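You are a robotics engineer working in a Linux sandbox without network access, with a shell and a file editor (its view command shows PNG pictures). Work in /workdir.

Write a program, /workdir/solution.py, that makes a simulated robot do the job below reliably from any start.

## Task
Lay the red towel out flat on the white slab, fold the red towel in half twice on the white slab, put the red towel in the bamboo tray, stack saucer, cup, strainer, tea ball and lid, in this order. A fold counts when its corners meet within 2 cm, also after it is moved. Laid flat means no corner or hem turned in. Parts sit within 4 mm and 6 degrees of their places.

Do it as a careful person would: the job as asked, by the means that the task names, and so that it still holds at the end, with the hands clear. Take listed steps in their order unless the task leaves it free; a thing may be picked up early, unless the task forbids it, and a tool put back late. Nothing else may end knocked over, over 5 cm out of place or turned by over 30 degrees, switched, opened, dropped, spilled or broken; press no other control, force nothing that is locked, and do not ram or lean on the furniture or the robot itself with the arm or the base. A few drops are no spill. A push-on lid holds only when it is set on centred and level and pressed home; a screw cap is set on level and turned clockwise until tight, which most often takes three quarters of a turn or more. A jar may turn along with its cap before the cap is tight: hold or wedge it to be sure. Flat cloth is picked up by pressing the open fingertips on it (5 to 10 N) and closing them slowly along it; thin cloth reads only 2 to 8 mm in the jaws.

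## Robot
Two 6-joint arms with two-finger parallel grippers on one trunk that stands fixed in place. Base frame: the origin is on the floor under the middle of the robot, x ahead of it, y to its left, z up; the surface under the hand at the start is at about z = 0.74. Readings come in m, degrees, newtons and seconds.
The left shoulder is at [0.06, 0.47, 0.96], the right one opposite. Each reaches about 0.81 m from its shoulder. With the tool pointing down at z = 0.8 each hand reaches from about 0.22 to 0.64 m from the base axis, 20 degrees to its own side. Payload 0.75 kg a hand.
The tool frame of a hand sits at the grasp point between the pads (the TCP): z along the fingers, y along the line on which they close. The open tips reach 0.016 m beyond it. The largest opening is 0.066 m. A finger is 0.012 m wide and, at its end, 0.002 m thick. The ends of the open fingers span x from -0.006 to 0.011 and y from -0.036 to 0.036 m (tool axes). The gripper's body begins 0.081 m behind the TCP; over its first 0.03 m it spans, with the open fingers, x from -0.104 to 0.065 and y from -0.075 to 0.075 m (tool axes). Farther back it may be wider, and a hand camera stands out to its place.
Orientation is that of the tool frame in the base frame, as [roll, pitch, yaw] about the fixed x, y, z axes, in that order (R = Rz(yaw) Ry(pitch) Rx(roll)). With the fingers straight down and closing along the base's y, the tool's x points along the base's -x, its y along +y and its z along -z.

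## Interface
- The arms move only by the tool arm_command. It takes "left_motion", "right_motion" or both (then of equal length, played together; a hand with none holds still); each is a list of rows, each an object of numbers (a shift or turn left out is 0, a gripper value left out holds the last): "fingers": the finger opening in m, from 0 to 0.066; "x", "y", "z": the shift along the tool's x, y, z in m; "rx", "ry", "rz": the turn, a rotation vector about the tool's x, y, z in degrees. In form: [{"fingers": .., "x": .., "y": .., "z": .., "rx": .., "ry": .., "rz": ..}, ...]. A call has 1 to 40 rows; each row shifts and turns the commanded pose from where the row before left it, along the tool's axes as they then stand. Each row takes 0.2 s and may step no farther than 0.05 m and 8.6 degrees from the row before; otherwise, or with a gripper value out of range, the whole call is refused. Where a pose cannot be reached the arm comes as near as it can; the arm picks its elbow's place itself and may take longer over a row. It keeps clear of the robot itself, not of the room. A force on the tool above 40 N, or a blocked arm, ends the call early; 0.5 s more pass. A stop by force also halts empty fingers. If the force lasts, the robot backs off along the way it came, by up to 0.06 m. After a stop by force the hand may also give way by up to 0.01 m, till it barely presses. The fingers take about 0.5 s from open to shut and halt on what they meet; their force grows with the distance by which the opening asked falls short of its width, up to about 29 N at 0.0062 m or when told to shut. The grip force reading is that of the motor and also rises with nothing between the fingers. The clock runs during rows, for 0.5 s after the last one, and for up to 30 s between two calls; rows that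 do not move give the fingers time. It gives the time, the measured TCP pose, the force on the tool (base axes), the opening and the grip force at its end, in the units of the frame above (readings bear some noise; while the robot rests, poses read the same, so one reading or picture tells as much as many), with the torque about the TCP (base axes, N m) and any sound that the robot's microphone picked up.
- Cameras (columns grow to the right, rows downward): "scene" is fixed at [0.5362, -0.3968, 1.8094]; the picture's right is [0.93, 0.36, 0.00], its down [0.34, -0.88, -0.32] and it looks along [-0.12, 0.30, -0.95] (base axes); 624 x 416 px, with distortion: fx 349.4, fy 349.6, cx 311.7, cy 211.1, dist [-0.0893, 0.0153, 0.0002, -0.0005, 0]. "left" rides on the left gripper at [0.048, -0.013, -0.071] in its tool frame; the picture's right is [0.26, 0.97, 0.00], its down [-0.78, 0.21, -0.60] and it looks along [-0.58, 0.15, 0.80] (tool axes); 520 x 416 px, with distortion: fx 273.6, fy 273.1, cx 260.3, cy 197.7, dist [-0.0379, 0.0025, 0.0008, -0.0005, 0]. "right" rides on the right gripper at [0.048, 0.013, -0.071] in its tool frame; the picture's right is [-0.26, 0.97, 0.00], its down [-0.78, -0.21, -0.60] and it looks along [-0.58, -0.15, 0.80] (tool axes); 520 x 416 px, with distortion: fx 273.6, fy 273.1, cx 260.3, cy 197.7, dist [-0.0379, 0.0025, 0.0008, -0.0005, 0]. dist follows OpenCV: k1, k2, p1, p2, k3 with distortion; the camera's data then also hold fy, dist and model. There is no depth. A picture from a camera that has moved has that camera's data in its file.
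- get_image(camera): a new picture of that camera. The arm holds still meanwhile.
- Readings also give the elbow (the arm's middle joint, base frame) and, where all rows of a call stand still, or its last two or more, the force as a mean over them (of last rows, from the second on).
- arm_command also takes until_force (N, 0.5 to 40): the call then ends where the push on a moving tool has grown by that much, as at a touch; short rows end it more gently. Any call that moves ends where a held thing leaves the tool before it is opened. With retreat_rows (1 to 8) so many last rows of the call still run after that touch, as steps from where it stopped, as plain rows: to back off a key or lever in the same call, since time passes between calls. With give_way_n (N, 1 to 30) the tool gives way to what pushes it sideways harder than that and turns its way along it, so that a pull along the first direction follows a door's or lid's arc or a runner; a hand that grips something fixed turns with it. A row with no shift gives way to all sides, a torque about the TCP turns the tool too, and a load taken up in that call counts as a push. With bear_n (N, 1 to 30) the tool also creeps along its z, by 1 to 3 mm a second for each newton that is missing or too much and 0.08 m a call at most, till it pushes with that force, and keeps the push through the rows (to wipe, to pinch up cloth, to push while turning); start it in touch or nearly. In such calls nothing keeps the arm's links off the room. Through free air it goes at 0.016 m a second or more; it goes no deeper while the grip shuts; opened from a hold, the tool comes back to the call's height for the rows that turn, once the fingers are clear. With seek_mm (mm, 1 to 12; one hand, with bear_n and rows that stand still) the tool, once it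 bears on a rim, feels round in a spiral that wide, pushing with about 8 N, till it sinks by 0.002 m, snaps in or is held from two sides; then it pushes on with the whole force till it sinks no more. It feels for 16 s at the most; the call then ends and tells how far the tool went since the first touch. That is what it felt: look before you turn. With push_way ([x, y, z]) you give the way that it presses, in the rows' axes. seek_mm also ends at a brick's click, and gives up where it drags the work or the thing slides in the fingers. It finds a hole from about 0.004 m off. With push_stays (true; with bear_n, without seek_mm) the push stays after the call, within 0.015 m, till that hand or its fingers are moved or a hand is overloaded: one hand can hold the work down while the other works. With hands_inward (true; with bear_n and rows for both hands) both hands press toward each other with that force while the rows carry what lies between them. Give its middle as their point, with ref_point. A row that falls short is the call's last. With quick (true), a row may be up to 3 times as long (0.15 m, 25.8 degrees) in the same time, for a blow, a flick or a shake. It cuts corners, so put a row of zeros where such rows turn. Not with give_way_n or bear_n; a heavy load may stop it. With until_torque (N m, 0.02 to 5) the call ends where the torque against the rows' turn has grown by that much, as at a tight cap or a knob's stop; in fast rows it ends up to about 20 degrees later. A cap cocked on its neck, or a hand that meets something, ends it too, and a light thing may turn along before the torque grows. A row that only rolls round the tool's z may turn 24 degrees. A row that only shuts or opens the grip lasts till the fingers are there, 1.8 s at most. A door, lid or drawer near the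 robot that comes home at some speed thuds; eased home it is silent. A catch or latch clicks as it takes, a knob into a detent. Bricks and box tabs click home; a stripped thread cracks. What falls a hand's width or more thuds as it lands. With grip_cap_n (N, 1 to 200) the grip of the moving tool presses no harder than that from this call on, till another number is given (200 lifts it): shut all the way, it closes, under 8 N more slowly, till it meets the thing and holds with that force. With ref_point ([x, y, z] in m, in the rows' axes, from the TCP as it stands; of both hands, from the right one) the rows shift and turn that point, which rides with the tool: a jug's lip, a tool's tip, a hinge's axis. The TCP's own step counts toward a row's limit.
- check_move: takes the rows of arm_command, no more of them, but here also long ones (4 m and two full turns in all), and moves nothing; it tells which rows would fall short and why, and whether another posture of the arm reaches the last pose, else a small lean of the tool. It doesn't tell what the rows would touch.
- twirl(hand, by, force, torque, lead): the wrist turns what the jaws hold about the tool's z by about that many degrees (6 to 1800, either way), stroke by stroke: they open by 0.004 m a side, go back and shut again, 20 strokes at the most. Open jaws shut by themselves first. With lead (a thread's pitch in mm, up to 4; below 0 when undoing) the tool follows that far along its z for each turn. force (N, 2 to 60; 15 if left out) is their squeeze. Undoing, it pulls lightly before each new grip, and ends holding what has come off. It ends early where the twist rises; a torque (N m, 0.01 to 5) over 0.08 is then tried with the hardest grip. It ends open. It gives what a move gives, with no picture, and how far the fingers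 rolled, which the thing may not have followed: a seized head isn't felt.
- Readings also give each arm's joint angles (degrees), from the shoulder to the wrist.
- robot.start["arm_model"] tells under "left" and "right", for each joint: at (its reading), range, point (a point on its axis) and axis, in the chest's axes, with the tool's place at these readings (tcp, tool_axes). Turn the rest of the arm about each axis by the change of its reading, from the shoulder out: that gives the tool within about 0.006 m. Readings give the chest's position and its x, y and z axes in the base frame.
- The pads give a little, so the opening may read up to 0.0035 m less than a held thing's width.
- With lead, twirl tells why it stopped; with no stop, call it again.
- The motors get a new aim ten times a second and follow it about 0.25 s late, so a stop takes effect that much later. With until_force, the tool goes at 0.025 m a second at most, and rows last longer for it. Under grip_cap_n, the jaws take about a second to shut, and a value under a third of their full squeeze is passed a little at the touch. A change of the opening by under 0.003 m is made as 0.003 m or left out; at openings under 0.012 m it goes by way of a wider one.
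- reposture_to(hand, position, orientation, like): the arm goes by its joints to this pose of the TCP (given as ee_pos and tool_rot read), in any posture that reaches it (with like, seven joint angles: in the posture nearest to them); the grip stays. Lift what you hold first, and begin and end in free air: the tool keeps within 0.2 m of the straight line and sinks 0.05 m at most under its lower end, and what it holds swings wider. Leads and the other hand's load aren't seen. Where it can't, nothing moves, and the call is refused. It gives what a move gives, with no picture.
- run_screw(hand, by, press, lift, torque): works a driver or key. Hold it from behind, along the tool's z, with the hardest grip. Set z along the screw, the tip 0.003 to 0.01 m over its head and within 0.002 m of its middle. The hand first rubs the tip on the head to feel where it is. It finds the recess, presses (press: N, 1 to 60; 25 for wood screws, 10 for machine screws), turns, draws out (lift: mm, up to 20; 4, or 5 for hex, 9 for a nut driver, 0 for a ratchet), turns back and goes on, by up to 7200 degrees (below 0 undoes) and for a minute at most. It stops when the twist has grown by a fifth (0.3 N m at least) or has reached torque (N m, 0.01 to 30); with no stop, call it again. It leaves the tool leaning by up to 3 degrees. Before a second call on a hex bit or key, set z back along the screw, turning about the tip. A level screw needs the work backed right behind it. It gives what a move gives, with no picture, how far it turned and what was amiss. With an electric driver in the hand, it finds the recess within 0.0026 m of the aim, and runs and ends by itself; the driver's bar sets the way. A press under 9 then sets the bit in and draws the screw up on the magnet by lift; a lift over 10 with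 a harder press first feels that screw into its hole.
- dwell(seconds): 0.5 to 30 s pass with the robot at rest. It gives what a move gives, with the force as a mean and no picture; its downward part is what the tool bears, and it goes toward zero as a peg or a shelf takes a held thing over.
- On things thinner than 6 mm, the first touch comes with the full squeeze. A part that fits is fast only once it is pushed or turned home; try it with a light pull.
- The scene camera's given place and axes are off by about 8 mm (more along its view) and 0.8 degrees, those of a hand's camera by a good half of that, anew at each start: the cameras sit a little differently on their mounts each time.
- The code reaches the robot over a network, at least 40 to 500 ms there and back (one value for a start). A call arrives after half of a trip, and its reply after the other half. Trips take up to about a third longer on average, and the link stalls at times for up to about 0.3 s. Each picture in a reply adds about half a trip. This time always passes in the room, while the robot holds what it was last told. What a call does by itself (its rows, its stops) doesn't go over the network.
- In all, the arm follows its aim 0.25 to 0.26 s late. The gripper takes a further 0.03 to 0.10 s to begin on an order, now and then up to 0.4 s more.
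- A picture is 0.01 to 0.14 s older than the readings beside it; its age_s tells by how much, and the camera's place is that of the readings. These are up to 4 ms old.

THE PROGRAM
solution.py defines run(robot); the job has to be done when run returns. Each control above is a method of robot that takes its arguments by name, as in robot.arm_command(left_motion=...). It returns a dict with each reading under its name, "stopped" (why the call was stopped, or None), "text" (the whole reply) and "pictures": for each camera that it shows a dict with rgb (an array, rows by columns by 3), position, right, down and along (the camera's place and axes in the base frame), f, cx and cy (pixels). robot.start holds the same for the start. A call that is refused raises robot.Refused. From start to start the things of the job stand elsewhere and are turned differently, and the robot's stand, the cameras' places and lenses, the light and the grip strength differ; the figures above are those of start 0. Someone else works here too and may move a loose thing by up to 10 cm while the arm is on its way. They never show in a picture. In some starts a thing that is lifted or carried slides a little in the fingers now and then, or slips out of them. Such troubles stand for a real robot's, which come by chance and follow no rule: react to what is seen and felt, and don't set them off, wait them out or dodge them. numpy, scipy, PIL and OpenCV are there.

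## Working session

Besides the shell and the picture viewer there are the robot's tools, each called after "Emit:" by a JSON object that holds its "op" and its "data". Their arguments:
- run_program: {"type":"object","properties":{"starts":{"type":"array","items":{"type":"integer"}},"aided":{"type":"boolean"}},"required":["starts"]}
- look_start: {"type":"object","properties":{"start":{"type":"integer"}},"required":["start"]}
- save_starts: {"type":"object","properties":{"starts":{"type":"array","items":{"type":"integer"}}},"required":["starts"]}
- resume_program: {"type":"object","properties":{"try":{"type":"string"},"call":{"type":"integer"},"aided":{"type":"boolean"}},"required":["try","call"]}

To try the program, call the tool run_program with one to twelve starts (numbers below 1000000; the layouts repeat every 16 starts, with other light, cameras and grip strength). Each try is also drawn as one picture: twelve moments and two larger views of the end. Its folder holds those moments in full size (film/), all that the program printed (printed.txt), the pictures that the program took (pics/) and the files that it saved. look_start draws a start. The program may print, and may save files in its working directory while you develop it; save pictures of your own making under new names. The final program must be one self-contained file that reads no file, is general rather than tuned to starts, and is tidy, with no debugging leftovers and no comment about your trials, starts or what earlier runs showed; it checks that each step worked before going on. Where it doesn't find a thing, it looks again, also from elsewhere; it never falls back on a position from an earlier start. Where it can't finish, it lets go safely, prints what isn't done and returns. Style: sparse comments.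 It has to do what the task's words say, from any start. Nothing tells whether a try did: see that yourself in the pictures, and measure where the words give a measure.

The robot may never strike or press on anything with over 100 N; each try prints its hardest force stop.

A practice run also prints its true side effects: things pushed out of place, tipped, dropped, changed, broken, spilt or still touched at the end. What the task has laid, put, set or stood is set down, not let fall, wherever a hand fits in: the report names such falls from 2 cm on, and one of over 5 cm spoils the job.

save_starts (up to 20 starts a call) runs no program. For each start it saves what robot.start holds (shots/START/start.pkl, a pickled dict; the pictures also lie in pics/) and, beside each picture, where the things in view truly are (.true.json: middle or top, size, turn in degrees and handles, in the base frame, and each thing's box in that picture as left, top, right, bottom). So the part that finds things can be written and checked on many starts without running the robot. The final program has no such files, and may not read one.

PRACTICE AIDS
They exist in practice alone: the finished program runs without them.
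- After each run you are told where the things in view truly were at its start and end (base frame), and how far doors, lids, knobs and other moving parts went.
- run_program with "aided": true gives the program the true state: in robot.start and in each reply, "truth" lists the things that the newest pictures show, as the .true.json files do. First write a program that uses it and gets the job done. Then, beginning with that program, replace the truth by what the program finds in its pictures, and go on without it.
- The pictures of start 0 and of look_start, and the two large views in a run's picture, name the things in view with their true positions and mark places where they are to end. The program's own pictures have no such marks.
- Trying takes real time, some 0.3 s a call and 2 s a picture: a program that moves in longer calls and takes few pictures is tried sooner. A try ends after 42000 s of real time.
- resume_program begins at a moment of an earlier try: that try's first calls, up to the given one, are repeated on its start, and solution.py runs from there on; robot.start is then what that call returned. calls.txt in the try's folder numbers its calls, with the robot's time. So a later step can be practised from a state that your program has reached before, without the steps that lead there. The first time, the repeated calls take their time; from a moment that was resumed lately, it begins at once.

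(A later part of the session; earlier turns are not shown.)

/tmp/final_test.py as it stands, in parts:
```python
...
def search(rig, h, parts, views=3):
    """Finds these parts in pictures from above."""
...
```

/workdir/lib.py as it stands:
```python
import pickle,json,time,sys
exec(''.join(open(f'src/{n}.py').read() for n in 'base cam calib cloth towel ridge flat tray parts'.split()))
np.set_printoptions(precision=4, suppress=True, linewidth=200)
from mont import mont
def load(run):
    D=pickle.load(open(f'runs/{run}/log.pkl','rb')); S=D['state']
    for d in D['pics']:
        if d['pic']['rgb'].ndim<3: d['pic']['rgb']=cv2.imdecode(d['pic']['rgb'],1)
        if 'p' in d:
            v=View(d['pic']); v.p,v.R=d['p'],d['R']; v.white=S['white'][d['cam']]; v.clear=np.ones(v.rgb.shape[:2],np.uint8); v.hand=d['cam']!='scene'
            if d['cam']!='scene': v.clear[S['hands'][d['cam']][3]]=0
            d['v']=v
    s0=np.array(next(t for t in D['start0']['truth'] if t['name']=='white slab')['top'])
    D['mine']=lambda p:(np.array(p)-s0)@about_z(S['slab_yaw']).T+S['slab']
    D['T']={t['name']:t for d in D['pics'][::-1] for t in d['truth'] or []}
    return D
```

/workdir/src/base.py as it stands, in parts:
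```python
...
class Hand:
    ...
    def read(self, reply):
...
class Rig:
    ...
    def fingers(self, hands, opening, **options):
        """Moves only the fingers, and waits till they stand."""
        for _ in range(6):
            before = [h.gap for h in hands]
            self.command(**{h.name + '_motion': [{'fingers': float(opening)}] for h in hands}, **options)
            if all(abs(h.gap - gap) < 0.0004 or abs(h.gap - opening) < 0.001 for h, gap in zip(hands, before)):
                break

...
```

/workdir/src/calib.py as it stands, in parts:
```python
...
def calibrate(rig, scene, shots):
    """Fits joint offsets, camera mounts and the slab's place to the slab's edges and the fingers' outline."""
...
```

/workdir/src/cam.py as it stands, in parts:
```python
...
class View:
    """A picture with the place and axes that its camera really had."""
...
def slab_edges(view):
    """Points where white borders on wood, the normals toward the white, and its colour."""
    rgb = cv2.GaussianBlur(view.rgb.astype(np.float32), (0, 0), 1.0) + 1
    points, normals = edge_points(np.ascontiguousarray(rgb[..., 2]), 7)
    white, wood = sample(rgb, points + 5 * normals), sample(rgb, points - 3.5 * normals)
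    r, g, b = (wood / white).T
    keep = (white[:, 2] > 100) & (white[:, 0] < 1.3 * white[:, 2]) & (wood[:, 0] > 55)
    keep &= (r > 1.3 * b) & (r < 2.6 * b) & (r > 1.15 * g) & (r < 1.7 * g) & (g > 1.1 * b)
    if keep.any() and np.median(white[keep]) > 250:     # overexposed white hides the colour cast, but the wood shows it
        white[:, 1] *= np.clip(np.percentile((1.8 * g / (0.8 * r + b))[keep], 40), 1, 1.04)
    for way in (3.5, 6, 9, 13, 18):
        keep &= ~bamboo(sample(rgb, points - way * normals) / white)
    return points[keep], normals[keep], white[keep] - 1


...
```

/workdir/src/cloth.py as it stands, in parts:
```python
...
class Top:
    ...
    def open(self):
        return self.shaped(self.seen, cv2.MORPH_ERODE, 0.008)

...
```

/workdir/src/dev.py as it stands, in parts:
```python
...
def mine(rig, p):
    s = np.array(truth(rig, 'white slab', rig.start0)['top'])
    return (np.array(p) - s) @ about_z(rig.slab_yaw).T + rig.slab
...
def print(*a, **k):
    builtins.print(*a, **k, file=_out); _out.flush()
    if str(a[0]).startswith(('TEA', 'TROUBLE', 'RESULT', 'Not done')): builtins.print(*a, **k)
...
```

View /workdir/v/m.png

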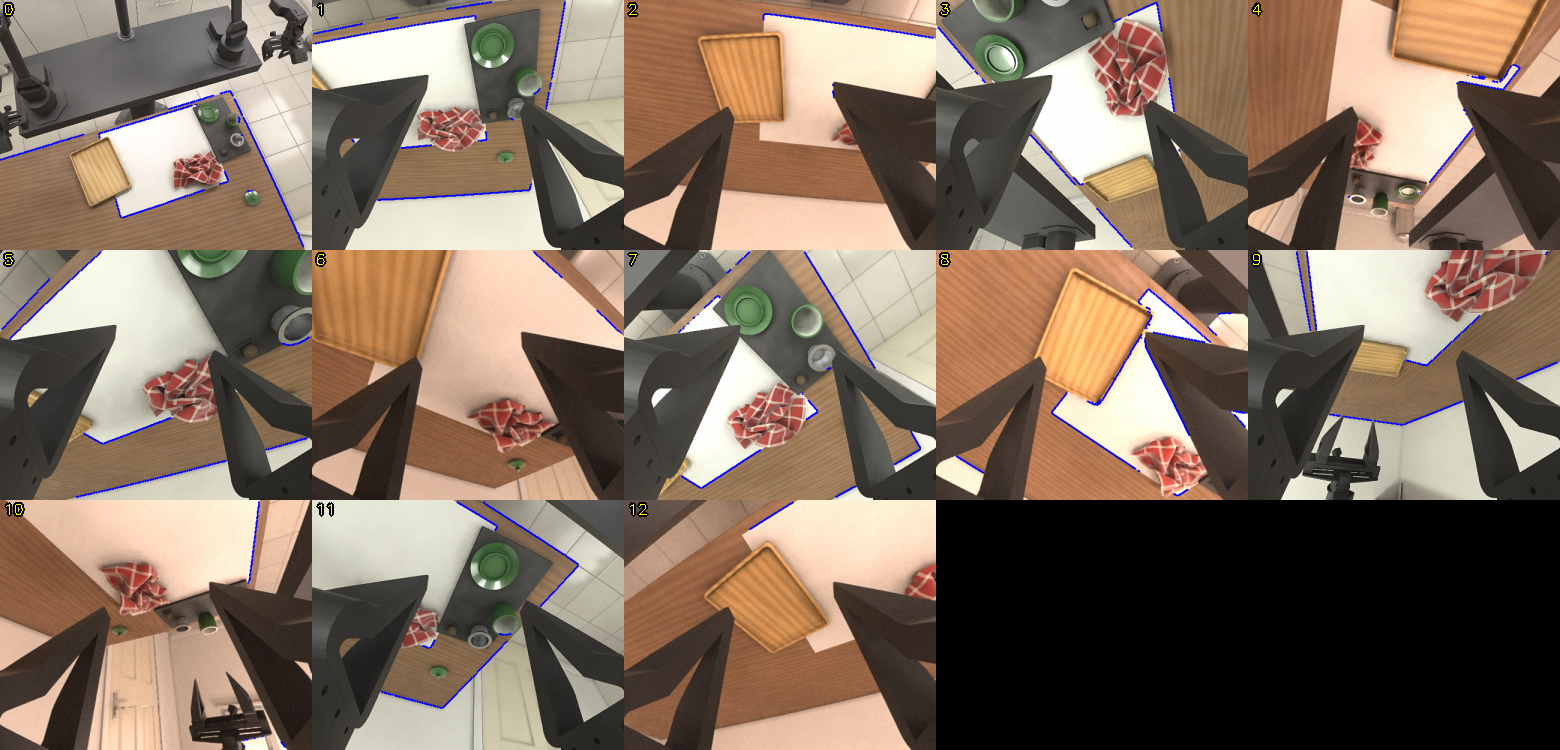

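```bash
cd /workdir; cat src/cloth.py; grep -n "white" src/{towel,ridge,flat,tray,fold,parts,tea}.py
```

```text
# ---------------------------------------------------------------- seeing the towel

LONG, SHORT = 0.39, 0.27
STRIP, PACKET = (LONG, SHORT / 2), (SHORT / 2, LONG / 2)


def redness(rgb):
    r, g, b = np.moveaxis(rgb, -1, 0)
    return (r - g - 1.35 * np.maximum(g - b, 0)) / (r + 0.08)


class Top:
    """What a view shows of a level square, as seen from above: rows run along x, columns along y."""

    def __init__(self, view, centre, half, step):
        self.step, self.origin = step, np.asarray(centre, float) - [half, half, 0]
        n = int(2 * half / step)
        pixels = view.pixels(self.places(np.stack(np.meshgrid(np.arange(n), np.arange(n)), -1))).astype(np.float32)
        self.rgb = cv2.remap(view.rgb, pixels, None, cv2.INTER_LINEAR).astype(np.float32) / view.white
        self.seen = cv2.remap(view.clear, pixels, None, cv2.INTER_NEAREST) > 0

    @cached_property
    def open(self):
        return self.shaped(self.seen, cv2.MORPH_ERODE, 0.008)

    @cached_property
    def red(self):
        return redness(self.rgb)

    @cached_property
    def cloth(self):
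        pink = self.shaped((self.red > 0.075) & (self.rgb[..., 0] - self.rgb[..., 1] > 0.03) & self.seen, cv2.MORPH_OPEN, 0.002)
        red = self.shaped(pink & (self.red > 0.3), cv2.MORPH_OPEN, 0.004)
        return ndimage.binary_fill_holes(ndimage.binary_propagation(red, mask=self.shaped(pink, cv2.MORPH_CLOSE, 0.012)))

    @cached_property
    def points(self):
        return self.places(np.argwhere(self.cloth)[:, ::-1])

    @cached_property
    def rim(self):
        """Points of the cloth's outline where it is in plain view, and the ways into the cloth from them."""
        pieces = [np.zeros((2, 0, 3))]
        for line in self.outlines():
            inward = np.cross(UP, np.roll(line, -5, 0) - np.roll(line, 5, 0)) / 0.01
            pieces.append(np.array([line, inward])[:, self.value(self.open, line) > 0.99])
        return np.concatenate(pieces, 1)

    def shaped(self, mask, how, width):
        n = int(width / self.step) | 1
        disc = cv2.getStructuringElement(cv2.MORPH_ELLIPSE, (n, n))
        return cv2.morphologyEx(mask.astype(np.uint8), how, disc, borderType=cv2.BORDER_CONSTANT, borderValue=0) > 0

    def places(self, pixels):
        pixels = np.asarray(pixels, float)
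        return self.origin + self.step * np.stack([pixels[..., 1], pixels[..., 0], 0 * pixels[..., 0]], -1)

    def pixels(self, places):
        return (np.asarray(places, float) - self.origin)[..., 1::-1] / self.step

    def value(self, image, places):
        return sample(image.astype(np.float32), self.pixels(places))

    def outlines(self):
        """Of each piece of cloth, counter-clockwise, a point a millimetre."""
        for line in cv2.findContours(self.cloth.astype(np.uint8), cv2.RETR_EXTERNAL, cv2.CHAIN_APPROX_NONE)[0]:
            if cv2.contourArea(line) * self.step ** 2 > 5e-4:
                line = self.places(ndimage.gaussian_filter1d(line[:, 0].astype(float), 0.8, axis=0, mode='wrap'))
                line = np.r_[line, line[:1]]
                way = np.r_[0, np.cumsum(np.linalg.norm(np.diff(line, axis=0), axis=1))]
                yield np.array([np.interp(np.arange(0, way[-1], 0.001), way, k) for k in line.T]).T

    def grain(self, places):
        """Heading of the stripes there, up to a quarter turn, and how clear it is."""
        smooth = cv2.GaussianBlur(self.red, (0, 0), 0.0008 / self.step)
        slope = self.value(cv2.Sobel(smooth, -1, 0, 1), places) + 1j * self.value(cv2.Sobel(smooth, -1, 1, 0), places)
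        total = np.sum(slope ** 4 / (np.abs(slope) ** 2 + 1e-9))
        return np.degrees(np.angle(total)) / 4, abs(total) / (np.sum(np.abs(slope) ** 2) + 1e-9)


def angles_of(line, span):
    """The inner angle at each point of an outline, between the points that many before and after it."""
    ahead, behind = np.roll(line, -span, 0) - line, np.roll(line, span, 0) - line
    return np.degrees(np.arctan2(np.cross(ahead, behind)[:, 2], np.sum(ahead * behind, 1))) % 360


def straight(points):
    """Middle and direction of the line through the points, and how far they stray from it."""
    middle = points.mean(0)
    way = np.linalg.svd(points - middle)[2][0]
    way *= np.sign(way @ (points[-1] - points[0]))
    return middle, way, float(np.sqrt(np.mean(np.cross(points - middle, way)[:, 2] ** 2)))


class Corner:
    """Where two straight edges of the outline meet. flaw is under 1 for a corner of the towel; ear is how much of its tip is missing."""

    def __init__(self, top, line, k):
        legs = [line[(k + s * np.arange(16, 46)) % len(line)] for s in (1, -1)]
        legs = [leg[top.value(top.open, leg) > 0.99] for leg in legs]
        self.flaw, self.point = np.inf, line[k]
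        if min(map(len, legs)) < 12:
            return
        (p, a, bent_a), (q, b, bent_b) = map(straight, legs)
        self.point = p + a * np.cross(q - p, b)[2] / (np.cross(a, b)[2] + 1e-9)
        self.inward = unit(a + b)
        self.ear = float(np.linalg.norm(line - self.point, axis=1).min())
        steps = np.arange(0.008, 0.05, 0.001)
        inside = self.point + steps[:, None, None] * a + steps[:, None] * b
        grain, clear = top.grain(inside[top.value(top.cloth & top.open, inside) > 0.99])
        self.flaws = np.array([abs(np.degrees(np.arccos(np.clip(a @ b, -1, 1))) - 90) / 20, max(bent_a, bent_b) / 0.002, self.ear / 0.022,
                               abs(wrap(grain - heading(self.inward) - 45, 90)) / 14, (1 - clear) / 0.7])
        self.flaw = float(self.flaws.max() + 0.1 * self.flaws.sum()) / 1.3


def find_corners(top):
    found = []
    for line in top.outlines():
        angle = angles_of(line, 28)
        peaks = (angle < 135) & (angle == ndimage.minimum_filter1d(angle, 35, mode='wrap')) & (top.value(top.open, line) > 0.99)
        found += [Corner(top, line, k) for k in np.nonzero(peaks)[0]]
    return sorted((c for c in found if c.flaw < 3), key=lambda c: c.flaw)


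def box_of(top):
    """Corners of the least rectangle round the cloth, counter-clockwise."""
    box = np.array([at(p, top.origin[2]) for p in cv2.boxPoints(cv2.minAreaRect(top.points[:, :2].astype(np.float32)))])
    return box if np.cross(box[1] - box[0], box[2] - box[1])[2] > 0 else box[::-1]


class Sheet:
    """The cloth as a four-cornered shape of this size (across, along the heading about yaw).

    Corners run counter-clockwise from the far left one, and each side follows its corner.
    lack is what each side falls short of its length, waist the same between the sides (along, across); depth runs through the middle."""

    def __init__(self, top, size=(LONG, SHORT), yaw=0.0):
        line, box = max(top.outlines(), key=len), box_of(top)
        self.share = len(top.points) * top.step ** 2 / np.prod(size)
        self.yaw = yaw + wrap(heading(box[1] - box[0]) - yaw, 90)
        ends = [int(np.argmax(line @ direction(self.yaw + turn))) for turn in (45, 135, 225, 315)]
        sides = [np.roll(line, -a, 0)[:(b - a) % len(line) + 1] - line[a] for a, b in zip(ends, np.roll(ends, -1))]
        self.corners, self.angles = line[ends], ndimage.minimum_filter1d(angles_of(line, 20), 9, mode='wrap')[ends]
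        self.lack = np.tile(size[::-1], 2) - [np.linalg.norm(side[-1]) for side in sides]
        self.dents = np.array([np.abs(np.cross(side, unit(side[-1]))[:, 2]).max() for side in sides])
        self.lines = [straight(start + side[len(side) // 6:len(side) - len(side) // 6])[:2] for start, side in zip(self.corners, sides)]
        self.waist = [size[1 - k] - abs((self.lines[1 - k][0] - self.lines[3 - k][0]) @ direction(self.yaw + 90 * k)) for k in (0, 1)]
        far = line - self.lines[3][0]
        self.depth = np.cross(self.lines[3][1], far)[np.abs(far @ self.lines[3][1]) < 0.03, 2].max(initial=0)
        k = int(size[0] > size[1])
        self.yaw = yaw + wrap(heading(self.lines[k][1] - self.lines[k + 2][1]) - yaw, 90)
        self.middle = at(sum((self.lines[1 - k][0] + self.lines[3 - k][0]) @ way / 2 * way for k in (0, 1) for way in [direction(self.yaw + 90 * k)]), line[0, 2])
        along, across = (line @ about_z(np.radians(self.yaw))).T[:2]
        self.excess = np.array([[np.ptp(a[np.abs(b - spot) < 0.008]) - length for spot in np.linspace(b.max() - 0.022, b.min() + 0.022, 7)]
                                for a, b, length in ((along, across, size[1]), (across, along, size[0]))])
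        print('   sheet %.3f yaw %.0f' % (self.share, self.yaw), self.angles.round(), (self.lack * 1000).round(), (self.dents * 1000).round(), (np.array(self.waist) * 1000).round(), round(self.depth * 1000)) #D


def edge_between(left, right):
    """Middle, heading into the cloth and width."""
    return (left + right) / 2, heading(left - right) - 90, dist(left, right)
src/flat.py:95:    red = (redness(sample(view.rgb.astype(np.float32), pixels) / view.white) > 0.25) & view.within(pixels)
src/parts.py:119:        rgb = cv2.GaussianBlur(view.rgb.astype(np.float32), (0, 0), 1.2) / view.white
```

```bash
cd /workdir; cat > q13.py <<'E'
exec(open('lib.py').read())
import glob,re,os
best={}
for f in sorted(glob.glob('runs/1[0-9][0-9]_*/log.pkl')):
    best.setdefault(int(re.search(r'start(\d+)',f).group(1)),[]).append(f)
out={}
for s,fs in sorted(best.items()):
    for f in fs[::-1]:
        try: D=pickle.load(open(f,'rb'))
        except Exception: continue
        if len(D['pics'])>=13 and all(d['tag']=='survey' for d in D['pics'][:13]):
            out[s]=dict(run=f,start0=D['start0'],pics=D['pics'][:13],state=D['state']); break
pickle.dump(out,open('surveys.pkl','wb')); print(len(out),sorted(out))
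E
time python3 q13.py; nproc; du -sh runs; df -h . | tail -1
```

```text
118 [0, 1, 2, 3, 4, 5, 6, 7, 8, 9, 10, 11, 12, 13, 14, 15, 16, 17, 18, 19, 20, 21, 22, 23, 32, 33, 34, 35, 36, 37, 38, 39, 40, 41, 42, 43, 44, 45, 46, 47, 48, 49, 50, 51, 52, 53, 54, 55, 56, 57, 58, 59, 60, 61, 62, 63, 64, 65, 66, 67, 68, 69, 70, 71, 72, 73, 74, 75, 76, 77, 78, 79, 80, 81, 82, 83, 84, 85, 86, 87, 88, 89, 90, 91, 92, 93, 94, 95, 96, 97, 98, 99, 100, 101, 102, 103, 104, 105, 106, 107, 108, 109, 110, 111, 112, 113, 114, 116, 117, 118, 119, 120, 121, 122, 123, 125, 126, 127]
2
15G	runs
/dev/vda        252G   18G   64G  22% /
real	0m4.298s
user	0m2.764s
sys	0m1.635s
```

```bash
cd /workdir; cat > q14.py <<'E'
exec(open('lib.py').read())
S=pickle.load(open('surveys.pkl','rb'))
W=[]
for s,D in S.items():
    for cam,w in D['state']['white'].items():
        W.append((round(w[0]/w[2],2),round(w[0]/w[1],3),round(w[1]/w[2],3),s,cam,w.round().tolist()))
W=[tuple(float(x) if isinstance(x,np.floating) else x for x in w) for w in W]
for k in (0,1,2):
    print(np.percentile([w[k] for w in W],[0,1,5,50,95,99,100]))
for w in sorted(W)[-10:]+sorted(W)[:5]: print('%.2f %.2f %.2f'%w[:3],*w[3:])
print('clipped',[(w[3],w[4],w[5]) for w in W if max(w[5])>247])
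E
python3 q14.py; cat src/parts.py | sed -n 100,181p; cat src/tray.py
```

```text
[0.91  0.97  1.01  1.11  1.19  1.225 1.24 ]
[0.954  0.9715 0.997  1.044  1.0855 1.103  1.14  ]
[0.955  0.9845 1.0095 1.064  1.1115 1.126  1.137 ]
1.21 1.10 1.10 23 left [217.0, 197.0, 179.0]
1.21 1.10 1.10 44 scene [225.0, 205.0, 186.0]
1.21 1.11 1.09 120 left [197.0, 178.0, 162.0]
1.22 1.09 1.12 46 left [208.0, 191.0, 171.0]
1.22 1.10 1.11 68 scene [243.0, 221.0, 200.0]
1.22 1.11 1.10 98 left [242.0, 219.0, 198.0]
1.23 1.09 1.13 99 right [211.0, 193.0, 171.0]
1.24 1.09 1.13 47 left [242.0, 222.0, 196.0]
1.24 1.10 1.12 92 scene [231.0, 209.0, 186.0]
1.24 1.14 1.08 19 left [201.0, 176.0, 162.0]
0.91 0.96 0.95 114 scene [224.0, 234.0, 245.0]
0.96 0.97 1.00 34 scene [206.0, 213.0, 214.0]
0.97 0.95 1.01 65 scene [206.0, 216.0, 213.0]
0.97 0.99 0.98 77 scene [200.0, 202.0, 205.0]
0.97 1.00 0.97 114 right [170.0, 169.0, 174.0]
clipped [(3, 'scene', [255.0, 254.0, 252.0]), (4, 'scene', [252.0, 252.0, 242.0]), (7, 'scene', [251.0, 248.0, 238.0]), (17, 'scene', [248.0, 238.0, 224.0]), (20, 'scene', [253.0, 238.0, 217.0]), (20, 'right', [252.0, 252.0, 242.0]), (21, 'scene', [255.0, 254.0, 234.0]), (32, 'right', [250.0, 232.0, 219.0]), (35, 'scene', [250.0, 231.0, 209.0]), (35, 'right', [253.0, 240.0, 215.0]), (47, 'scene', [248.0, 232.0, 213.0]), (95, 'scene', [254.0, 246.0, 229.0]), (96, 'scene', [251.0, 242.0, 219.0]), (97, 'left', [253.0, 244.0, 234.0]), (98, 'scene', [253.0, 250.0, 231.0]), (99, 'scene', [248.0, 242.0, 226.0]), (108, 'left', [255.0, 260.0, 254.0]), (113, 'scene', [254.0, 241.0, 220.0]), (117, 'left', [251.0, 237.0, 212.0]), (119, 'scene', [254.0, 238.0, 225.0])]

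    def pose(z):
        return foot + z[:3] * [reach, reach, rise], turned(upright(axis) @ [*z[3:] * np.radians(lean), 0]) @ axis

    def strength(image, pixels, normals):
        step = sample(image, pixels - normals) - sample(image, pixels + normals)
        return np.where(kinds, np.maximum(2 * kinds * step[..., 3], 0), np.linalg.norm(step[..., :3], axis=-1))

    def normals_at(view, z):
        pixels = ring_pixels(view, part, *pose(z))
        along = (np.roll(pixels.reshape(-1, 60, 2), 1, 1) - np.roll(pixels.reshape(-1, 60, 2), -1, 1)).reshape(-1, 2)
        normals = along[:, ::-1] * [1, -1] / (np.linalg.norm(along, axis=1)[:, None] + 1e-9)
        return pixels, normals * np.sign(np.sum(normals * (ring_pixels(view, part, *pose(z), 0.001) - pixels), 1))[:, None]

    def shown(view, pixels):
        return view.within(pixels, 3) & (sample(view.clear, pixels) > 0)

    images = []
    for view in views:
        rgb = cv2.GaussianBlur(view.rgb.astype(np.float32), (0, 0), 1.2) / view.white
        images.append(np.dstack([np.log(rgb + 0.1), greenness(rgb)]))
    pixel = min(np.linalg.norm(foot + part.height * UP - v.p) / v.f for v in views)
    steps = np.linspace(-1, 1, 2 * int(reach / pixel / 2) + 3)
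    grid = np.array([(x, y, 0) for x in steps for y in steps])
    votes = np.zeros(len(grid))
    for view, image in zip(views, images):
        pixels = ring_pixels(view, part, foot + grid * reach, axis)
        votes += (np.sqrt(np.minimum(strength(image, pixels, 2 * normals_at(view, np.zeros(5))[1]), 0.8)) * shown(view, pixels)).sum(1)
    z = np.r_[grid[votes.argmax()], 0, 0]
    for gate in (8, 5, 4) if part is BALL else (8, 5, 3, 2):
        found = []
        for view, image in zip(views, images):
            pixels, normals = normals_at(view, z)
            offsets = np.arange(-gate, gate + 0.1, 0.5)
            profile = strength(image, pixels + offsets[:, None, None] * normals, normals)
            k = np.clip(np.argmax(profile * (1 - 0.4 * (offsets[:, None] / gate) ** 2), 0), 1, len(offsets) - 2)
            before, peak, after = (profile[k + d, np.arange(len(k))] for d in (-1, 0, 1))
            shift = np.clip(0.5 * (before - after) / np.minimum(before - 2 * peak + after, -1e-6), -2, 2)
            edges = pixels + (offsets[k] + 0.5 * shift)[:, None] * normals
            seen = shown(view, pixels + gate * normals) & shown(view, pixels - gate * normals)
            found.append((view, edges, normals, seen, seen & (peak > 0.05) & (np.abs(shift) < 2)))

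        def misses(z):
            return np.concatenate([np.sum((ring_pixels(view, part, *pose(z)) - edges) * normals, 1)[keep] for view, edges, normals, _, keep in found])

        if sum(f[3][:60].sum() for f in found) < 12:
            return foot, axis, np.nan
        if not any(f[4].any() for f in found):
            return foot, axis, 0.0
        z = robust_fit(misses, z, max(gate / 3, 1.0), 3)
    on = [keep & (np.abs(np.sum((ring_pixels(view, part, *pose(z)) - edges) * normals, 1)) < 0.65 * gate) for view, edges, normals, _, keep in found]
    seen = np.sum([f[3] for f in found], 0).reshape(-1, 60).sum(1)
    weights = np.array([3, 1])[:len(seen)]
    return *pose(z), float(np.sum(on, 0).reshape(-1, 60).sum(1) @ weights / (seen @ weights))


def measure(views, part, guess, levels, reach=0.012):
    """Foot, axis and support of a part near guess: level at one of these heights, the likeliest first, or leaning on something."""
    fits = [(*fit[:2], fit[2] - 0.04 * (k > 0)) for k, z in enumerate(levels) for fit in [fit_rings(views, part, at(guess, z), UP, reach, 0.0004, 0.4)]]
    if part is not BALL and not part.placed and not any(fit[2] > (0.85 if part is LID else 0.7) for fit in fits):
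        axes = [UP] + [turned(0.3 * direction(a)) @ UP for a in range(0, 360, 60)]
        fits += [(*fit[:2], fit[2] - 0.1) for axis in axes for fit in [fit_rings(views, part, guess + 0.003 * UP, axis, reach, 0.005, 8.0)]]
    return max(fits, key=lambda fit: np.nan_to_num(fit[2]))


def on_board(view, foot):
    top = Top(view, foot, 0.035, 0.002)
    r, _, b = np.moveaxis(top.rgb, -1, 0)
    ring = foot + np.concatenate([0.022 * ROUND, 0.03 * ROUND])
    return top.value((r < 0.6) & (r - b < 0.2 * r + 0.01) & top.seen, ring).sum() > 0.4 * top.value(top.seen, ring).sum()


def ball_in(view, floor):
    """The tea ball's foot on the strainer's floor, or None."""
    top = Top(view, floor + BALL.rings[0, 1] * UP, 0.025, 0.0005)
    r, _, b = np.moveaxis(cv2.GaussianBlur(top.rgb, (0, 0), 1.5), -1, 0)
    brown = (r - b) / (r + 0.05)
    if top.value(brown, floor + 0.003 * ROUND).mean() < 0.065:
        return None
    spots = floor + np.concatenate([k * ROUND for k in np.arange(0, 0.008, 0.0005)])
    inner, outer = (top.value(brown, spots[:, None] + k * ROUND) for k in (0.012, 0.0145))
    return spots[np.argmax(np.sqrt(np.maximum(inner - outer, 0)).mean(1))]


# ---------------------------------------------------------------- the tray

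TRAY, WALL = (0.26, 0.2), 0.007


def find_box(top, mask, size):
    """Centre and heading of the rectangle of this size that mask fills best, and how well (1 at most)."""
    n = len(mask)
    inner = tuple(int(round(s / top.step)) | 1 for s in size[::-1])
    outer = tuple(s + 2 * int(0.012 / top.step) for s in inner)
    best = (-1.0, None, 0.0)
    for steps in (np.arange(-88.0, 90, 4), np.arange(-3, 3.1, 0.5)):
        for yaw in best[2] + steps:
            M = cv2.getRotationMatrix2D((n / 2, n / 2), -yaw, 1)
            level = cv2.warpAffine(mask.astype(np.float32), M, (n, n))
            a, b = (cv2.boxFilter(level, -1, k, normalize=False, borderType=cv2.BORDER_CONSTANT) for k in (inner, outer))
            score = a / np.prod(inner) - 0.5 * (b - a) / (np.prod(outer) - np.prod(inner))
            if score.max() > best[0]:
                spot = np.argwhere(score > score.max() - 0.005).mean(0)
                best = (score.max(), top.places(cv2.invertAffineTransform(M) @ [spot[1], spot[0], 1]), yaw)
    return best[1], wrap(best[2] + 30, 180) - 30, best[0]


def tray_in(view, around):
    top = Top(view, around + 0.018 * UP, 0.4, 0.003)
    wood = top.seen & bamboo(cv2.GaussianBlur(top.rgb, (0, 0), 1))
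    filled = ndimage.binary_fill_holes(top.shaped(wood | top.cloth, cv2.MORPH_CLOSE, 0.012))
    filled &= ndimage.distance_transform_edt(~top.shaped(wood, cv2.MORPH_OPEN, 0.009)) * top.step < 0.09
    centre, yaw, fit = find_box(top, np.where(top.seen, filled * (1 - 0.3 * top.cloth), 0.4), TRAY)
    print('   tray', centre, yaw, round(fit, 2)) #D
    return (at(centre, around[2]), yaw) if fit > 0.55 else None


def find_tray(rig):
    """Centre of the tray and heading of its long side."""
    h, beside = rig.right, rig.slab - [0, 0.38, 0]
    rough = tray_in(rig.look(), beside)
    spots = [rough[0] if rough else beside, beside + [0.1, -0.12, 0], beside + [0, 0.15, 0]]
    for _ in range(6):
        spot = spots.pop(0)
        rig.go({h: (*carry(h, spot + [-0.08, 0, 0.33], 0, 0), OPEN)}, rest=1)
        found = tray_in(rig.look(h), spot)
        if found and dist(found[0], spot) < 0.04:
            return found
        spots = [found[0]] + spots if found else spots + [spot]
    raise Trouble('the tray was not found')


def slide_tray(rig, goal, within):
    """Draws the tray by the middle of its right rim to goal (centre, heading)."""
    h = rig.right
    for _ in range(5):
        now = find_tray(rig)
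        if dist(now[0], goal[0]) < within and abs(now[1] - goal[1]) < 6:
            return
        stages = [[a + share * (b - a) for a, b in zip(now, goal)] for share in np.linspace(0, 1, 5)]
        (p, R), *path = [(c - (TRAY[1] - WALL) / 2 * direction(yaw + 90) + 0.011 * UP, tool(yaw)) for c, yaw in stages]
        rig.go({h: [(p + 0.1 * UP, R, 0.036), (p + 0.03 * UP,)]})
        rig.settle([h], 0.003)
        rig.go({h: (p,)}, step=0.012, free=False)
        rig.fingers([h], 0)
        if 0.003 < h.gap < 0.012:
            rig.tray_home = rig.tray_home or now
            rig.go({h: [(p + 0.002 * UP, R) for p, R in path]}, step=0.02, turn=4, free=False)
        rig.fingers([h], 0.024)
        rig.go({h: (h.goal[0] + 0.1 * UP,)})
    raise Trouble('the tray could not be moved')


def aside(rig):
    """The tray's place while the towel is worked on."""
    return np.array([max(rig.slab[0] - 0.1, 0.36), min(-0.52, rig.slab[1] - 0.48), rig.table]), TOWARD
```

```bash
cd /workdir; cp src/cam.py old/cam_181.py; cp src/calib.py old/calib_181.py; cp src/fold.py old/fold_181.py
sed -i 's/(white\[:, 0\] < 1.3 \* white\[:, 2\])/(white[:, 0] < 1.55 * white[:, 2])/' src/cam.py
cat > q15.py <<'E'
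exec(open('lib.py').read())
S=pickle.load(open('surveys.pkl','rb'))
class R: pass
ss=[int(a) for a in sys.argv[1:]] or sorted(S)
def one(s):
    D=S[s]
    for d in D['pics']: d['pic']['rgb']=cv2.imdecode(d['pic']['rgb'],1)
    r=R(); r.start=D['start0']; rig=Rig(r); H={h.name:h for h in rig.hands}
    try: calibrate(rig,View(D['pics'][0]['pic']),[(View(d['pic'],H[d['cam']]),d['q'][d['cam']]) for d in D['pics'][1:13]])
    except Trouble as e: return (s,'FAIL',e)
    T=D['state']; n=rig.report[2]
    return (s, None if T['slab'] is None else ((rig.slab-T['slab'])*1000).round(1).tolist(), sum(n[1:13:2]),sum(n[2:13:2]),round(float(np.median(abs(rig.report[1]))),2),
      [rig.white[h].round().tolist() for h in rig.white] if T['slab'] is None else round(float(max(abs(rig.white[h]/T['white'][h.name if h else 'scene']-1).max() for h in rig.white)),3), [int(h.fingers.sum()/100) for h in rig.hands])
from multiprocessing import Pool
with Pool(2) as P:
    for o in P.imap(one,ss): print(*o,flush=True)
E
export OMP_NUM_THREADS=1; time python3 q15.py 122 19 47 92
```

```text
122 None 18 18 0.09 [[208.0, 198.0, 185.0], [209.0, 207.0, 189.0], [246.0, 206.0, 180.0]] [660, 584]
19 [0.0, -0.1, 0.1] 20 19 0.11 0.007 [374, 660]
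47 [-0.0, 0.0, 0.6] 22 17 0.09 0.05 [289, 564]
92 [-0.1, -0.3, 1.9] 19 17 0.11 0.01 [288, 625]
real	0m3.721s
user	0m6.200s
sys	0m0.436s
```

```bash
cd /workdir; cat src/ridge.py; for d in runs/181_*; do echo $d; grep -E "^(spun|pinched|laid|freed|FAILED|FOLD|RESULT)" $d/mine.txt | cut -c1-190 | head -0; done; grep -E "^(spun|pinched|laid|freed|FAILED|FOLD|RESULT)|excess|CHECK" runs/181_start125/mine.txt | cut -c1-250
```

```text
# ---------------------------------------------------------------- lifting the towel by a line

ROLL = 36.0
PRESS = 4.5


class Ridge:
    """A line of the towel across the heading yaw, which each hand pinches up at its place to the left of the middle."""

    def __init__(self, rig, middle, yaw, places, lean=0.0):
        self.rig, self.middle, self.yaw, self.places = rig, at(middle, rig.table), yaw, places
        self.tools = {}
        for h, left in places.items():
            inward = -np.copysign(90, left - 0.001)
            tilt = h.tilt_for(self.middle + left * direction(yaw + 90), yaw + inward, lean)
            self.tools[h] = tool(inward, 20 if tilt is None else tilt)

    def poses(self, ahead, height, roll=0.0):
        """The jaws stand across the line, and the fingers point back by roll."""
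        poses = {}
        for h, left in self.places.items():
            p = self.middle + ahead * direction(self.yaw) + left * direction(self.yaw + 90) + height * UP
            poses[h] = p, h.ease(p, about_z(np.radians(self.yaw)) @ about_y(np.radians(roll)) @ self.tools[h], 2)
        return poses

    def move(self, path, **options):
        """Along a path of (way ahead, height, roll, gap). Cloth that shifts in the jaws may stop a call."""
        for _ in range(4):
            if self.rig.go({h: [(*self.poses(*point[:3])[h], point[3]) for point in path] for h in self.places}, **options):
                break
            path = path[min(np.argmin([abs(point[3] - h.gap) for point in path]) for h in self.places):]

    def lead(self, path, step=0.014, **options):
        draw(self.rig, [self.poses(*point) for point in path], step=step, **options)

    def land(self, gap, floor):
        self.move([(0, height, 0, gap) for height in (0.07, 0.025)])
        self.move([(0, floor + 0.01, 0, gap)], step=0.006)
        self.rig.settle(list(self.places), 0.0015, height=0.005)
        self.move([(0, floor, 0, gap)], step=0.005, free=False)
        for h in self.places: print('   down', h.name, ((h.tip - h.goal[0]) @ about_z(np.radians(self.yaw)) * 1000).round(1), 'tilt %.0f' % np.degrees(np.arccos(-h.pose[1][2, 2]))) #D

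    def shut(self, floor, press=2.0):
        self.move([(0, floor, 0, 0)] * 2, press=press, grip_cap_n=200)
        print('   shut', [(h.gap, h.grip) for h in self.places]) #D
        squeeze(self.rig, list(self.places))
        self.show('pinched', []); print('   grip', [h.grip for h in self.places]) #D

    def pinch(self, gap, floor, press=PRESS):
        """Gathers the cloth that lies in this gap."""
        self.land(gap, floor)
        self.move([(0, floor, 0, w) for w in (gap, *np.arange(gap, 0.016, -0.0053), 0.014)], press=press)
        self.shut(floor, min(press, 2))

    def pinch_both(self, floor):
        """Pinches up two layers. The jaws close slowly while the cloth slides sideways, so the table can't hold the lower one back."""
        self.land(0.045, floor)
        self.rig.look(self.rig.right, 'seg') #D
        goals, start, aside = {h: [] for h in self.places}, self.middle, direction(self.yaw - 90)
        for row, way in enumerate(np.r_[0, np.linspace(0, 0.052, 13)]):
            self.middle = start + way * aside
            for h, pose in self.poses(0, floor).items():
                goals[h].append((*pose, 0.045 if row < 3 else 0.014))
        self.rig.go(goals, press=8, slant=0.2 * aside, grip_cap_n=7)
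        print('   drifted', [(h.gap, h.force[2], ((h.tip - self.poses(0, floor)[h][0]) @ about_z(np.radians(self.yaw)) * 1000).round(1)) for h in self.places]) #D
        self.move([(0, floor, 0, 0.014)] * 2, press=PRESS)
        self.shut(floor)
        self.rig.look(self.rig.right, 'seg') #D
        return all(least < h.gap < 0.006 for h, least in zip(self.places, (0.0025, 0.00345)))

    def spread(self, gap, floor, press=PRESS):
        """Undoes a pinch."""
        self.move([(0, floor, 0, w) for w in np.linspace(0.014, gap, 7)], press=press)
        self.move([(0, height, 0, gap) for height in (0.025, 0.07)], step=0.012)

    def take(self, floor=0.001):
        """Pinches up a single layer and draws it taut."""
        for _ in range(3):
            self.pinch(0.047, floor)
            if all(0.0007 < h.gap < 0.0052 for h in self.places):
                return self.tighten(0.006)
            self.spread(0.047, floor)
        raise Slip

    def peel(self, floor):
        """Pinches up the top layer of folded cloth: under a light touch the lower ones stay. True if that worked."""
        for _ in range(3):
            self.pinch(0.047, floor, 1.0)
            gaps = [h.gap for h in self.places]
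            if 0.0007 < min(gaps) and max(gaps) < 0.0028:
                return True
            self.spread(0.047, floor, 2.0)
            floor += 0.0015 * (max(gaps) >= 0.0028) - 0.0025 * (min(gaps) <= 0.0007)
            self.tighten(-0.012 * (max(gaps) >= 0.0028))
        return False

    def tighten(self, by):
        self.places = {h: left - by * h.side for h, left in self.places.items()}

    def hang(self, length, roll=0.0):
        """Lifts the ridge backward, which drags the front half clear of the table without curling it."""
        self.lead([(-back * length, up * length, back * roll) for back, up in ((0.06, 0.2), (0.27, 0.5), (0.54, 0.75), (0.77, 0.9), (0.85, 1.15))])

    def lay(self, end, yaw, length, rolls, low=0.006):
        """Lays the hanging cloth down, so fast at first that it streams behind and lands with its hems trailing."""
        self.middle, self.yaw = at(end, self.rig.table), yaw
        back, height = -0.125 - 0.9 * length, 0.012 + 1.12 * length
        swing = [(back + 0.12, height - 0.058, rolls[1]), (back + 0.215, 0.84 * length - 0.063, rolls[2])]
        self.lead([(back, height + rise, rolls[0]) for rise in (0.01, 0)], 0.02, rest=3)
        self.show('hang', []); t = self.rig.last['clock'] #D
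        self.lead(swing, 0.15, turn=25, quick=True)
        print('   flung %.1f' % (self.rig.last['clock'] - t)); self.show('touch', []) #D
        self.lead(np.linspace(swing[1], [0, low, rolls[3]], 4)[1:], 0.016)

    def steer(self, end, yaw, heights, roll):
        """Draws the ridge along the table to end, turning it to this heading on the way."""
        path = []
        for self.middle, self.yaw, height in zip(*(np.linspace(a, b, len(heights) + 1)[1:] for a, b in ((self.middle, end), (self.yaw, yaw))), heights):
            path.append(self.poses(0, height, roll))
        draw(self.rig, path, step=0.012, turn=4, free=False)

    def wheel(self, pivot, yaw, height):
        """Draws the ridge round a point (behind it, to its left) to this heading."""
        arm, path = np.array([pivot[0], -pivot[1], 0]), []
        centre = self.middle - about_z(np.radians(self.yaw)) @ arm
        for self.yaw in np.linspace(self.yaw, yaw, 6)[1:]:
            self.middle = centre + about_z(np.radians(self.yaw)) @ arm
            path.append(self.poses(0, height))
        draw(self.rig, path, step=0.012, turn=4, free=False)

    def release(self):
        self.move([astride(out, 0.006 + rise, gap) for gap, out, rise in
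                   ((0.012, 0, 0), (0.03, 0, 0), (0.03, 0.018, 0.002), (0.03, 0.036, 0.01), (0.03, 0.042, 0.06))], step=0.01, free=False)

    def show(self, tag, hands=True): #D
        layers(self.rig, tag, self.middle, self.yaw) #D
        for h in (self.places if hands is True else hands): self.rig.look(h, tag) #D


def across(rig, left, right):
    """The ridge between these points of the short edges."""
    middle, yaw, width = edge_between(left, right)
    return Ridge(rig, middle, yaw + 180, {h: (0.027 - width / 2) * h.side for h in rig.hands})


def astride(ahead, height, gap):
    """The rolled jaws with their lower fingertip there."""
    return ahead - np.cos(np.radians(ROLL)) * gap / 2, height + np.sin(np.radians(ROLL)) * gap / 2, ROLL, gap
runs/181_start108
runs/181_start116
runs/181_start117
runs/181_start118
runs/181_start119
runs/181_start120
runs/181_start121
runs/181_start122
runs/181_start123
runs/181_start125
runs/181_start126
runs/181_start127
pinched t=592 pairs 389 394 cross 231 233 all 456 [[115, 195, 5], [119, -194, 13], [-114, -199, 10], [-116, 195, 11]] hands [2, -168, 1] [-2, 167, 1] 0.0019 0.0021
CHECK True [[1, -1, -1, 0, -1, -1, -1], [4, 4, 4, 4, 4, 2, 4]]
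FOLD t=608 pairs 390 389 cross 11 10 all 390 [[61, -192, 4], [67, 198, 1], [66, 197, 11], [64, -192, 15]]
spun t=626 pairs 393 392 cross 12 10 all 393 [[193, 62, 3], [-200, 68, 1], [-200, 67, 11], [192, 64, 15]]
   excess [[1, 0, -2, -2, -1, 0, 3], [10, 12, 9, 12, 11, 8, 7]]
pinched t=643 pairs 356 355 cross 12 10 all 356 [[176, 61, 3], [-180, 75, 1], [-179, 75, 11], [176, 64, 15]] hands [-3, -53, 5] [-3, 46, 10] 0.0032 0.0051
spun t=673 pairs 392 391 cross 12 10 all 392 [[195, 64, 3], [-197, 70, 1], [-196, 69, 11], [195, 67, 15]]
   excess [[-1, 0, -1, 0, 0, 1, 3], [10, 11, 9, 11, 11, 11, 10]]
pinched t=690 pairs 356 355 cross 12 10 all 356 [[179, 63, 3], [-176, 82, 1], [-175, 80, 11], [179, 66, 15]] hands [-1, -53, 6] [1, 46, 11] 0.0034 0.0061
spun t=716 pairs 391 390 cross 12 10 all 392 [[193, 65, 3], [-198, 72, 1], [-196, 71, 11], [194, 67, 15]]
   excess [[0, -1, -1, -1, 0, 0, 3], [9, 11, 10, 11, 11, 11, 11]]
pinched t=732 pairs 353 352 cross 11 10 all 353 [[175, 69, 3], [-179, 75, 1], [-177, 73, 11], [175, 70, 14]] hands [-1, -52, 5] [0, 45, 8] 0.0037 0.0067
spun t=758 pairs 391 390 cross 12 10 all 391 [[191, 65, 3], [-200, 72, 1], [-199, 72, 11], [191, 66, 15]]
   excess [[1, 0, -2, 1, 1, 1, 3], [9, 11, 11, 12, 11, 11, 10]]
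pinched t=774 pairs 356 354 cross 11 10 all 356 [[176, 61, 4], [-180, 77, 1], [-178, 76, 11], [176, 63, 15]] hands [0, -53, 4] [0, 45, 7] 0.0038 0.0066
spun t=805 pairs 391 391 cross 12 10 all 391 [[192, 64, 3], [-199, 72, 1], [-199, 71, 11], [192, 66, 15]]
   excess [[1, -1, -1, -1, -1, 1, 1], [11, 11, 11, 13, 11, 11, 11]]
pinched t=824 pairs 355 355 cross 11 10 all 356 [[177, 54, 3], [-177, 77, 1], [-176, 75, 11], [178, 55, 14]] hands [0, -53, 6] [0, 48, 5] 0.003 0.0051
laid t=842 pairs 11 38 cross 26 17 all 38 [[-174, 57, 1], [-182, 64, 1], [-175, 71, 15], [-150, 46, 1]] hands [-4, -57, 19] [-2, 48, 18] 0.003 0.0043
freed t=849 pairs 15 41 cross 25 15 all 41 [[-171, 49, 1], [-184, 57, 1], [-178, 62, 14], [-148, 38, 1]] hands [21, -57, 68] [26, 46, 75] 0.0499 0.0496
CHECK True [[7, 7, 6, 7, 5, 2, 1], [7, 9, 7, 8, 10, 11, 11]]
FOLD t=855 pairs 15 41 cross 25 15 all 41 [[-86, 59, 1], [-99, 67, 1], [-93, 72, 14], [-63, 48, 1]]
CHECK True [[6, 7, 5, 6, 5, 6, 3], [5, 6, 6, 7, 8, 10, 12]]
FOLD t=881 pairs 9 16 cross 5 14 all 17 [[-94, 61, 8], [-98, 69, 8], [-95, 71, 22], [-92, 66, 7]]
RESULT t=902 pairs 9 15 cross 5 13 all 16 [[-118, 52, 8], [-121, 61, 8], [-119, 62, 21], [-115, 57, 7]]
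```

```bash
cd /workdir; export OMP_NUM_THREADS=1; time python3 q15.py > v/cal.txt; grep FAIL v/cal.txt; python3 - <<'E'
import re
L=[l for l in open('/workdir/v/cal.txt') if 'None' not in l and 'FAIL' not in l]
R=[[float(x) for x in re.findall(r'-?[\d.]+',l)] for l in L]
import numpy as np
R=np.array(R); np.set_printoptions(suppress=True,linewidth=200)
print(np.percentile(R,[0,2,10,50,90,98,100],axis=0).round(3))
print(R[R[:,7]>0.03])
E
```

```text
[[  0.     -0.2    -0.4    -0.3    17.     15.      0.08    0.001 271.    279.   ]
 [  2.32   -0.1    -0.368  -0.3    17.32   16.      0.083   0.002 287.    291.96 ]
 [ 11.6    -0.1    -0.14   -0.1    18.     17.      0.09    0.002 296.    304.6  ]
 [ 66.      0.      0.      0.     20.     20.      0.11    0.006 574.    591.   ]
 [112.4     0.1     0.1     0.2    21.4    21.      0.13    0.025 625.    644.   ]
 [124.36    0.1     0.3     0.668  22.     21.      0.15    0.063 647.36  662.04 ]
 [127.      0.3     0.6     1.9    22.     21.      0.18    0.107 697.    682.   ]]
[[  5.      0.     -0.1    -0.1    19.     18.      0.09    0.058 543.    360.   ]
 [  9.      0.     -0.1     0.1    18.     20.      0.11    0.083 588.    568.   ]
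 [ 32.     -0.     -0.1    -0.     21.     20.      0.1     0.035 549.    297.   ]
 [ 35.     -0.     -0.2     0.1    20.     19.      0.12    0.058 625.    613.   ]
 [ 47.     -0.      0.      0.6    22.     17.      0.09    0.05  289.    564.   ]
 [ 54.      0.      0.2    -0.1    20.     20.      0.12    0.031 565.    619.   ]
 [ 68.      0.     -0.1     0.     18.     18.      0.09    0.107 303.    663.   ]
 [ 82.     -0.     -0.     -0.     20.     21.      0.09    0.035 625.    303.   ]
 [106.      0.     -0.1     0.1    18.     17.      0.12    0.045 591.    565.   ]
 [110.      0.1     0.1     0.1    21.     20.      0.11    0.063 287.    587.   ]
 [113.      0.1    -0.      0.1    17.     20.      0.16    0.062 611.    601.   ]]
real	1m25.874s
user	2m47.160s
sys	0m1.513s
```

```bash
cd /workdir; cat > p10.py <<'E'
import glob,re,sys
for run in sys.argv[1:]:
  for d in sorted(glob.glob(f'runs/{run}_*')):
    out=[]; strip=False; k=0
    for l in open(d+'/mine.txt'):
        if l.startswith('spun'):
            strip=True; m=re.search(r'(\[\[.*?\]\])',l); sp=eval(m.group(1)) if m else None
        elif l.startswith('pinched') and strip:
            strip=False; c=eval(re.search(r'(\[\[.*?\]\])',l).group(1)); g=l.split()[-2:]
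            c.sort(key=lambda p:(p[0]>0,p[2])); 
            out.append('(%d/%d %d/%d g%.1f %.1f)'%(c[0][0],c[1][0],c[2][0],c[3][0],float(g[0])*1e3,float(g[1])*1e3))
        elif l.startswith('freed'): out.append('=> '+re.search(r'all (\d+)',l).group(1)+' '+str([p[0] for p in eval(re.search(r'(\[\[.*?\]\])',l).group(1))]))
        elif l.startswith('RESULT') and 'all' in l: out.append('R'+re.search(r'all (\d+)',l).group(1))
        elif l.startswith('FAILED'): out.append('F\n    ')
    print(d[5:],' '.join(out))
E
python3 p10.py 181
```

```text
181_start108 (-174/-171 180/178 g3.0 3.2) (-175/-170 178/176 g2.8 3.2) (-175/-171 177/176 g3.9 3.5) => 22 [-169, -171, -165, -156] R18
181_start116 (-160/-170 179/181 g1.4 3.7) (-153/-162 173/174 g2.0 3.7) (-153/-162 171/173 g1.9 3.4) (-153/-160 173/174 g2.2 3.2) (-150/-158 174/175 g3.9 3.6) => 18 [-149, -154, -162, -160] R16
181_start117 (-180/-172 177/178 g2.6 2.6) (-169/-162 180/179 g3.3 2.2) (-165/-158 180/178 g3.3 3.3) (-165/-159 181/180 g3.3 2.2) (-158/-153 173/173 g4.1 3.3) F
     (-178/-174 181/178 g3.0 3.3) (-166/-161 184/180 g3.3 2.2) (-169/-165 179/176 g4.1 3.3) (-173/-169 177/174 g3.3 3.3) (-178/-173 177/175 g3.3 2.2) F
     F
     R377
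181_start118 F
     F
     F
     F
     F
     F
     F
     F
     F
     F
     F
     F
     F
     F
     F
     F
     F
     F
     F
     F
    
181_start119 F
     (-176/-178 179/177 g2.6 2.2) (-172/-174 186/180 g3.2 2.2) (-168/-170 180/175 g3.4 2.2) (-168/-169 176/172 g3.8 5.4) => 15 [-181, -170, -173, -184] R6
181_start120 (-173/-174 181/180 g3.2 4.6) (-180/-180 180/181 g3.2 7.0) (-172/-172 179/181 g3.2 5.6) => 22 [-179, -162, -175, -181] F
     F
     F
     F
     R363
181_start121 (-171/-167 182/184 g0.0 2.2) (-160/-158 179/181 g2.9 4.0) => 33 [-168, -166, -156, -147] F
     (-172/-177 177/177 g2.9 3.6) (-169/-173 183/183 g3.2 5.8) => 25 [-168, -177, -170, -156] R14
181_start122 F
     F
     F
     F
    
181_start123 (-174/-172 179/176 g3.6 4.4) (-171/-169 179/177 g3.6 7.0) (-176/-174 181/179 g4.1 7.5) (-178/-176 179/177 g3.6 5.4) => 22 [-173, -155, -165, -176] F
     (-180/-172 174/171 g1.9 2.0) (-174/-159 166/169 g2.9 3.1) (-169/-156 171/174 g3.2 3.4) (-165/-153 166/163 g3.4 3.6) => 26 [-157, -166, -180, -176] F
     F
     R23
181_start125 (-180/-179 176/176 g3.2 5.1) (-176/-175 179/179 g3.4 6.1) (-179/-177 175/175 g3.7 6.7) (-180/-178 176/176 g3.8 6.6) (-177/-176 177/178 g3.0 5.1) => 41 [-171, -184, -178, -148] R16
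181_start126 (-167/-165 173/175 g1.8 3.4) (-160/-158 176/179 g1.8 2.6) (-158/-155 175/177 g1.8 2.9) (-161/-159 171/174 g3.9 3.4) (-159/-158 172/175 g2.1 3.1) F
     F
     (-174/-174 175/174 g3.4 3.4) (-173/-172 179/178 g3.6 3.4) (-175/-174 179/178 g3.1 3.9) => 16 [-174, -165, -176, -179] R11
181_start127 F
     (-186/-179 171/170 g1.8 2.7) (-177/-172 178/175 g1.5 3.5) (-173/-168 176/173 g2.0 4.0) (-175/-170 172/168 g1.5 3.5) (-175/-170 175/171 g1.5 2.2) F
     (-176/-173 184/184 g2.7 3.0) (-180/-178 182/176 g3.0 3.2) (-171/-170 180/178 g3.0 3.5) => 151 [-212, -209, -182, -165] F
     F
     R151
```

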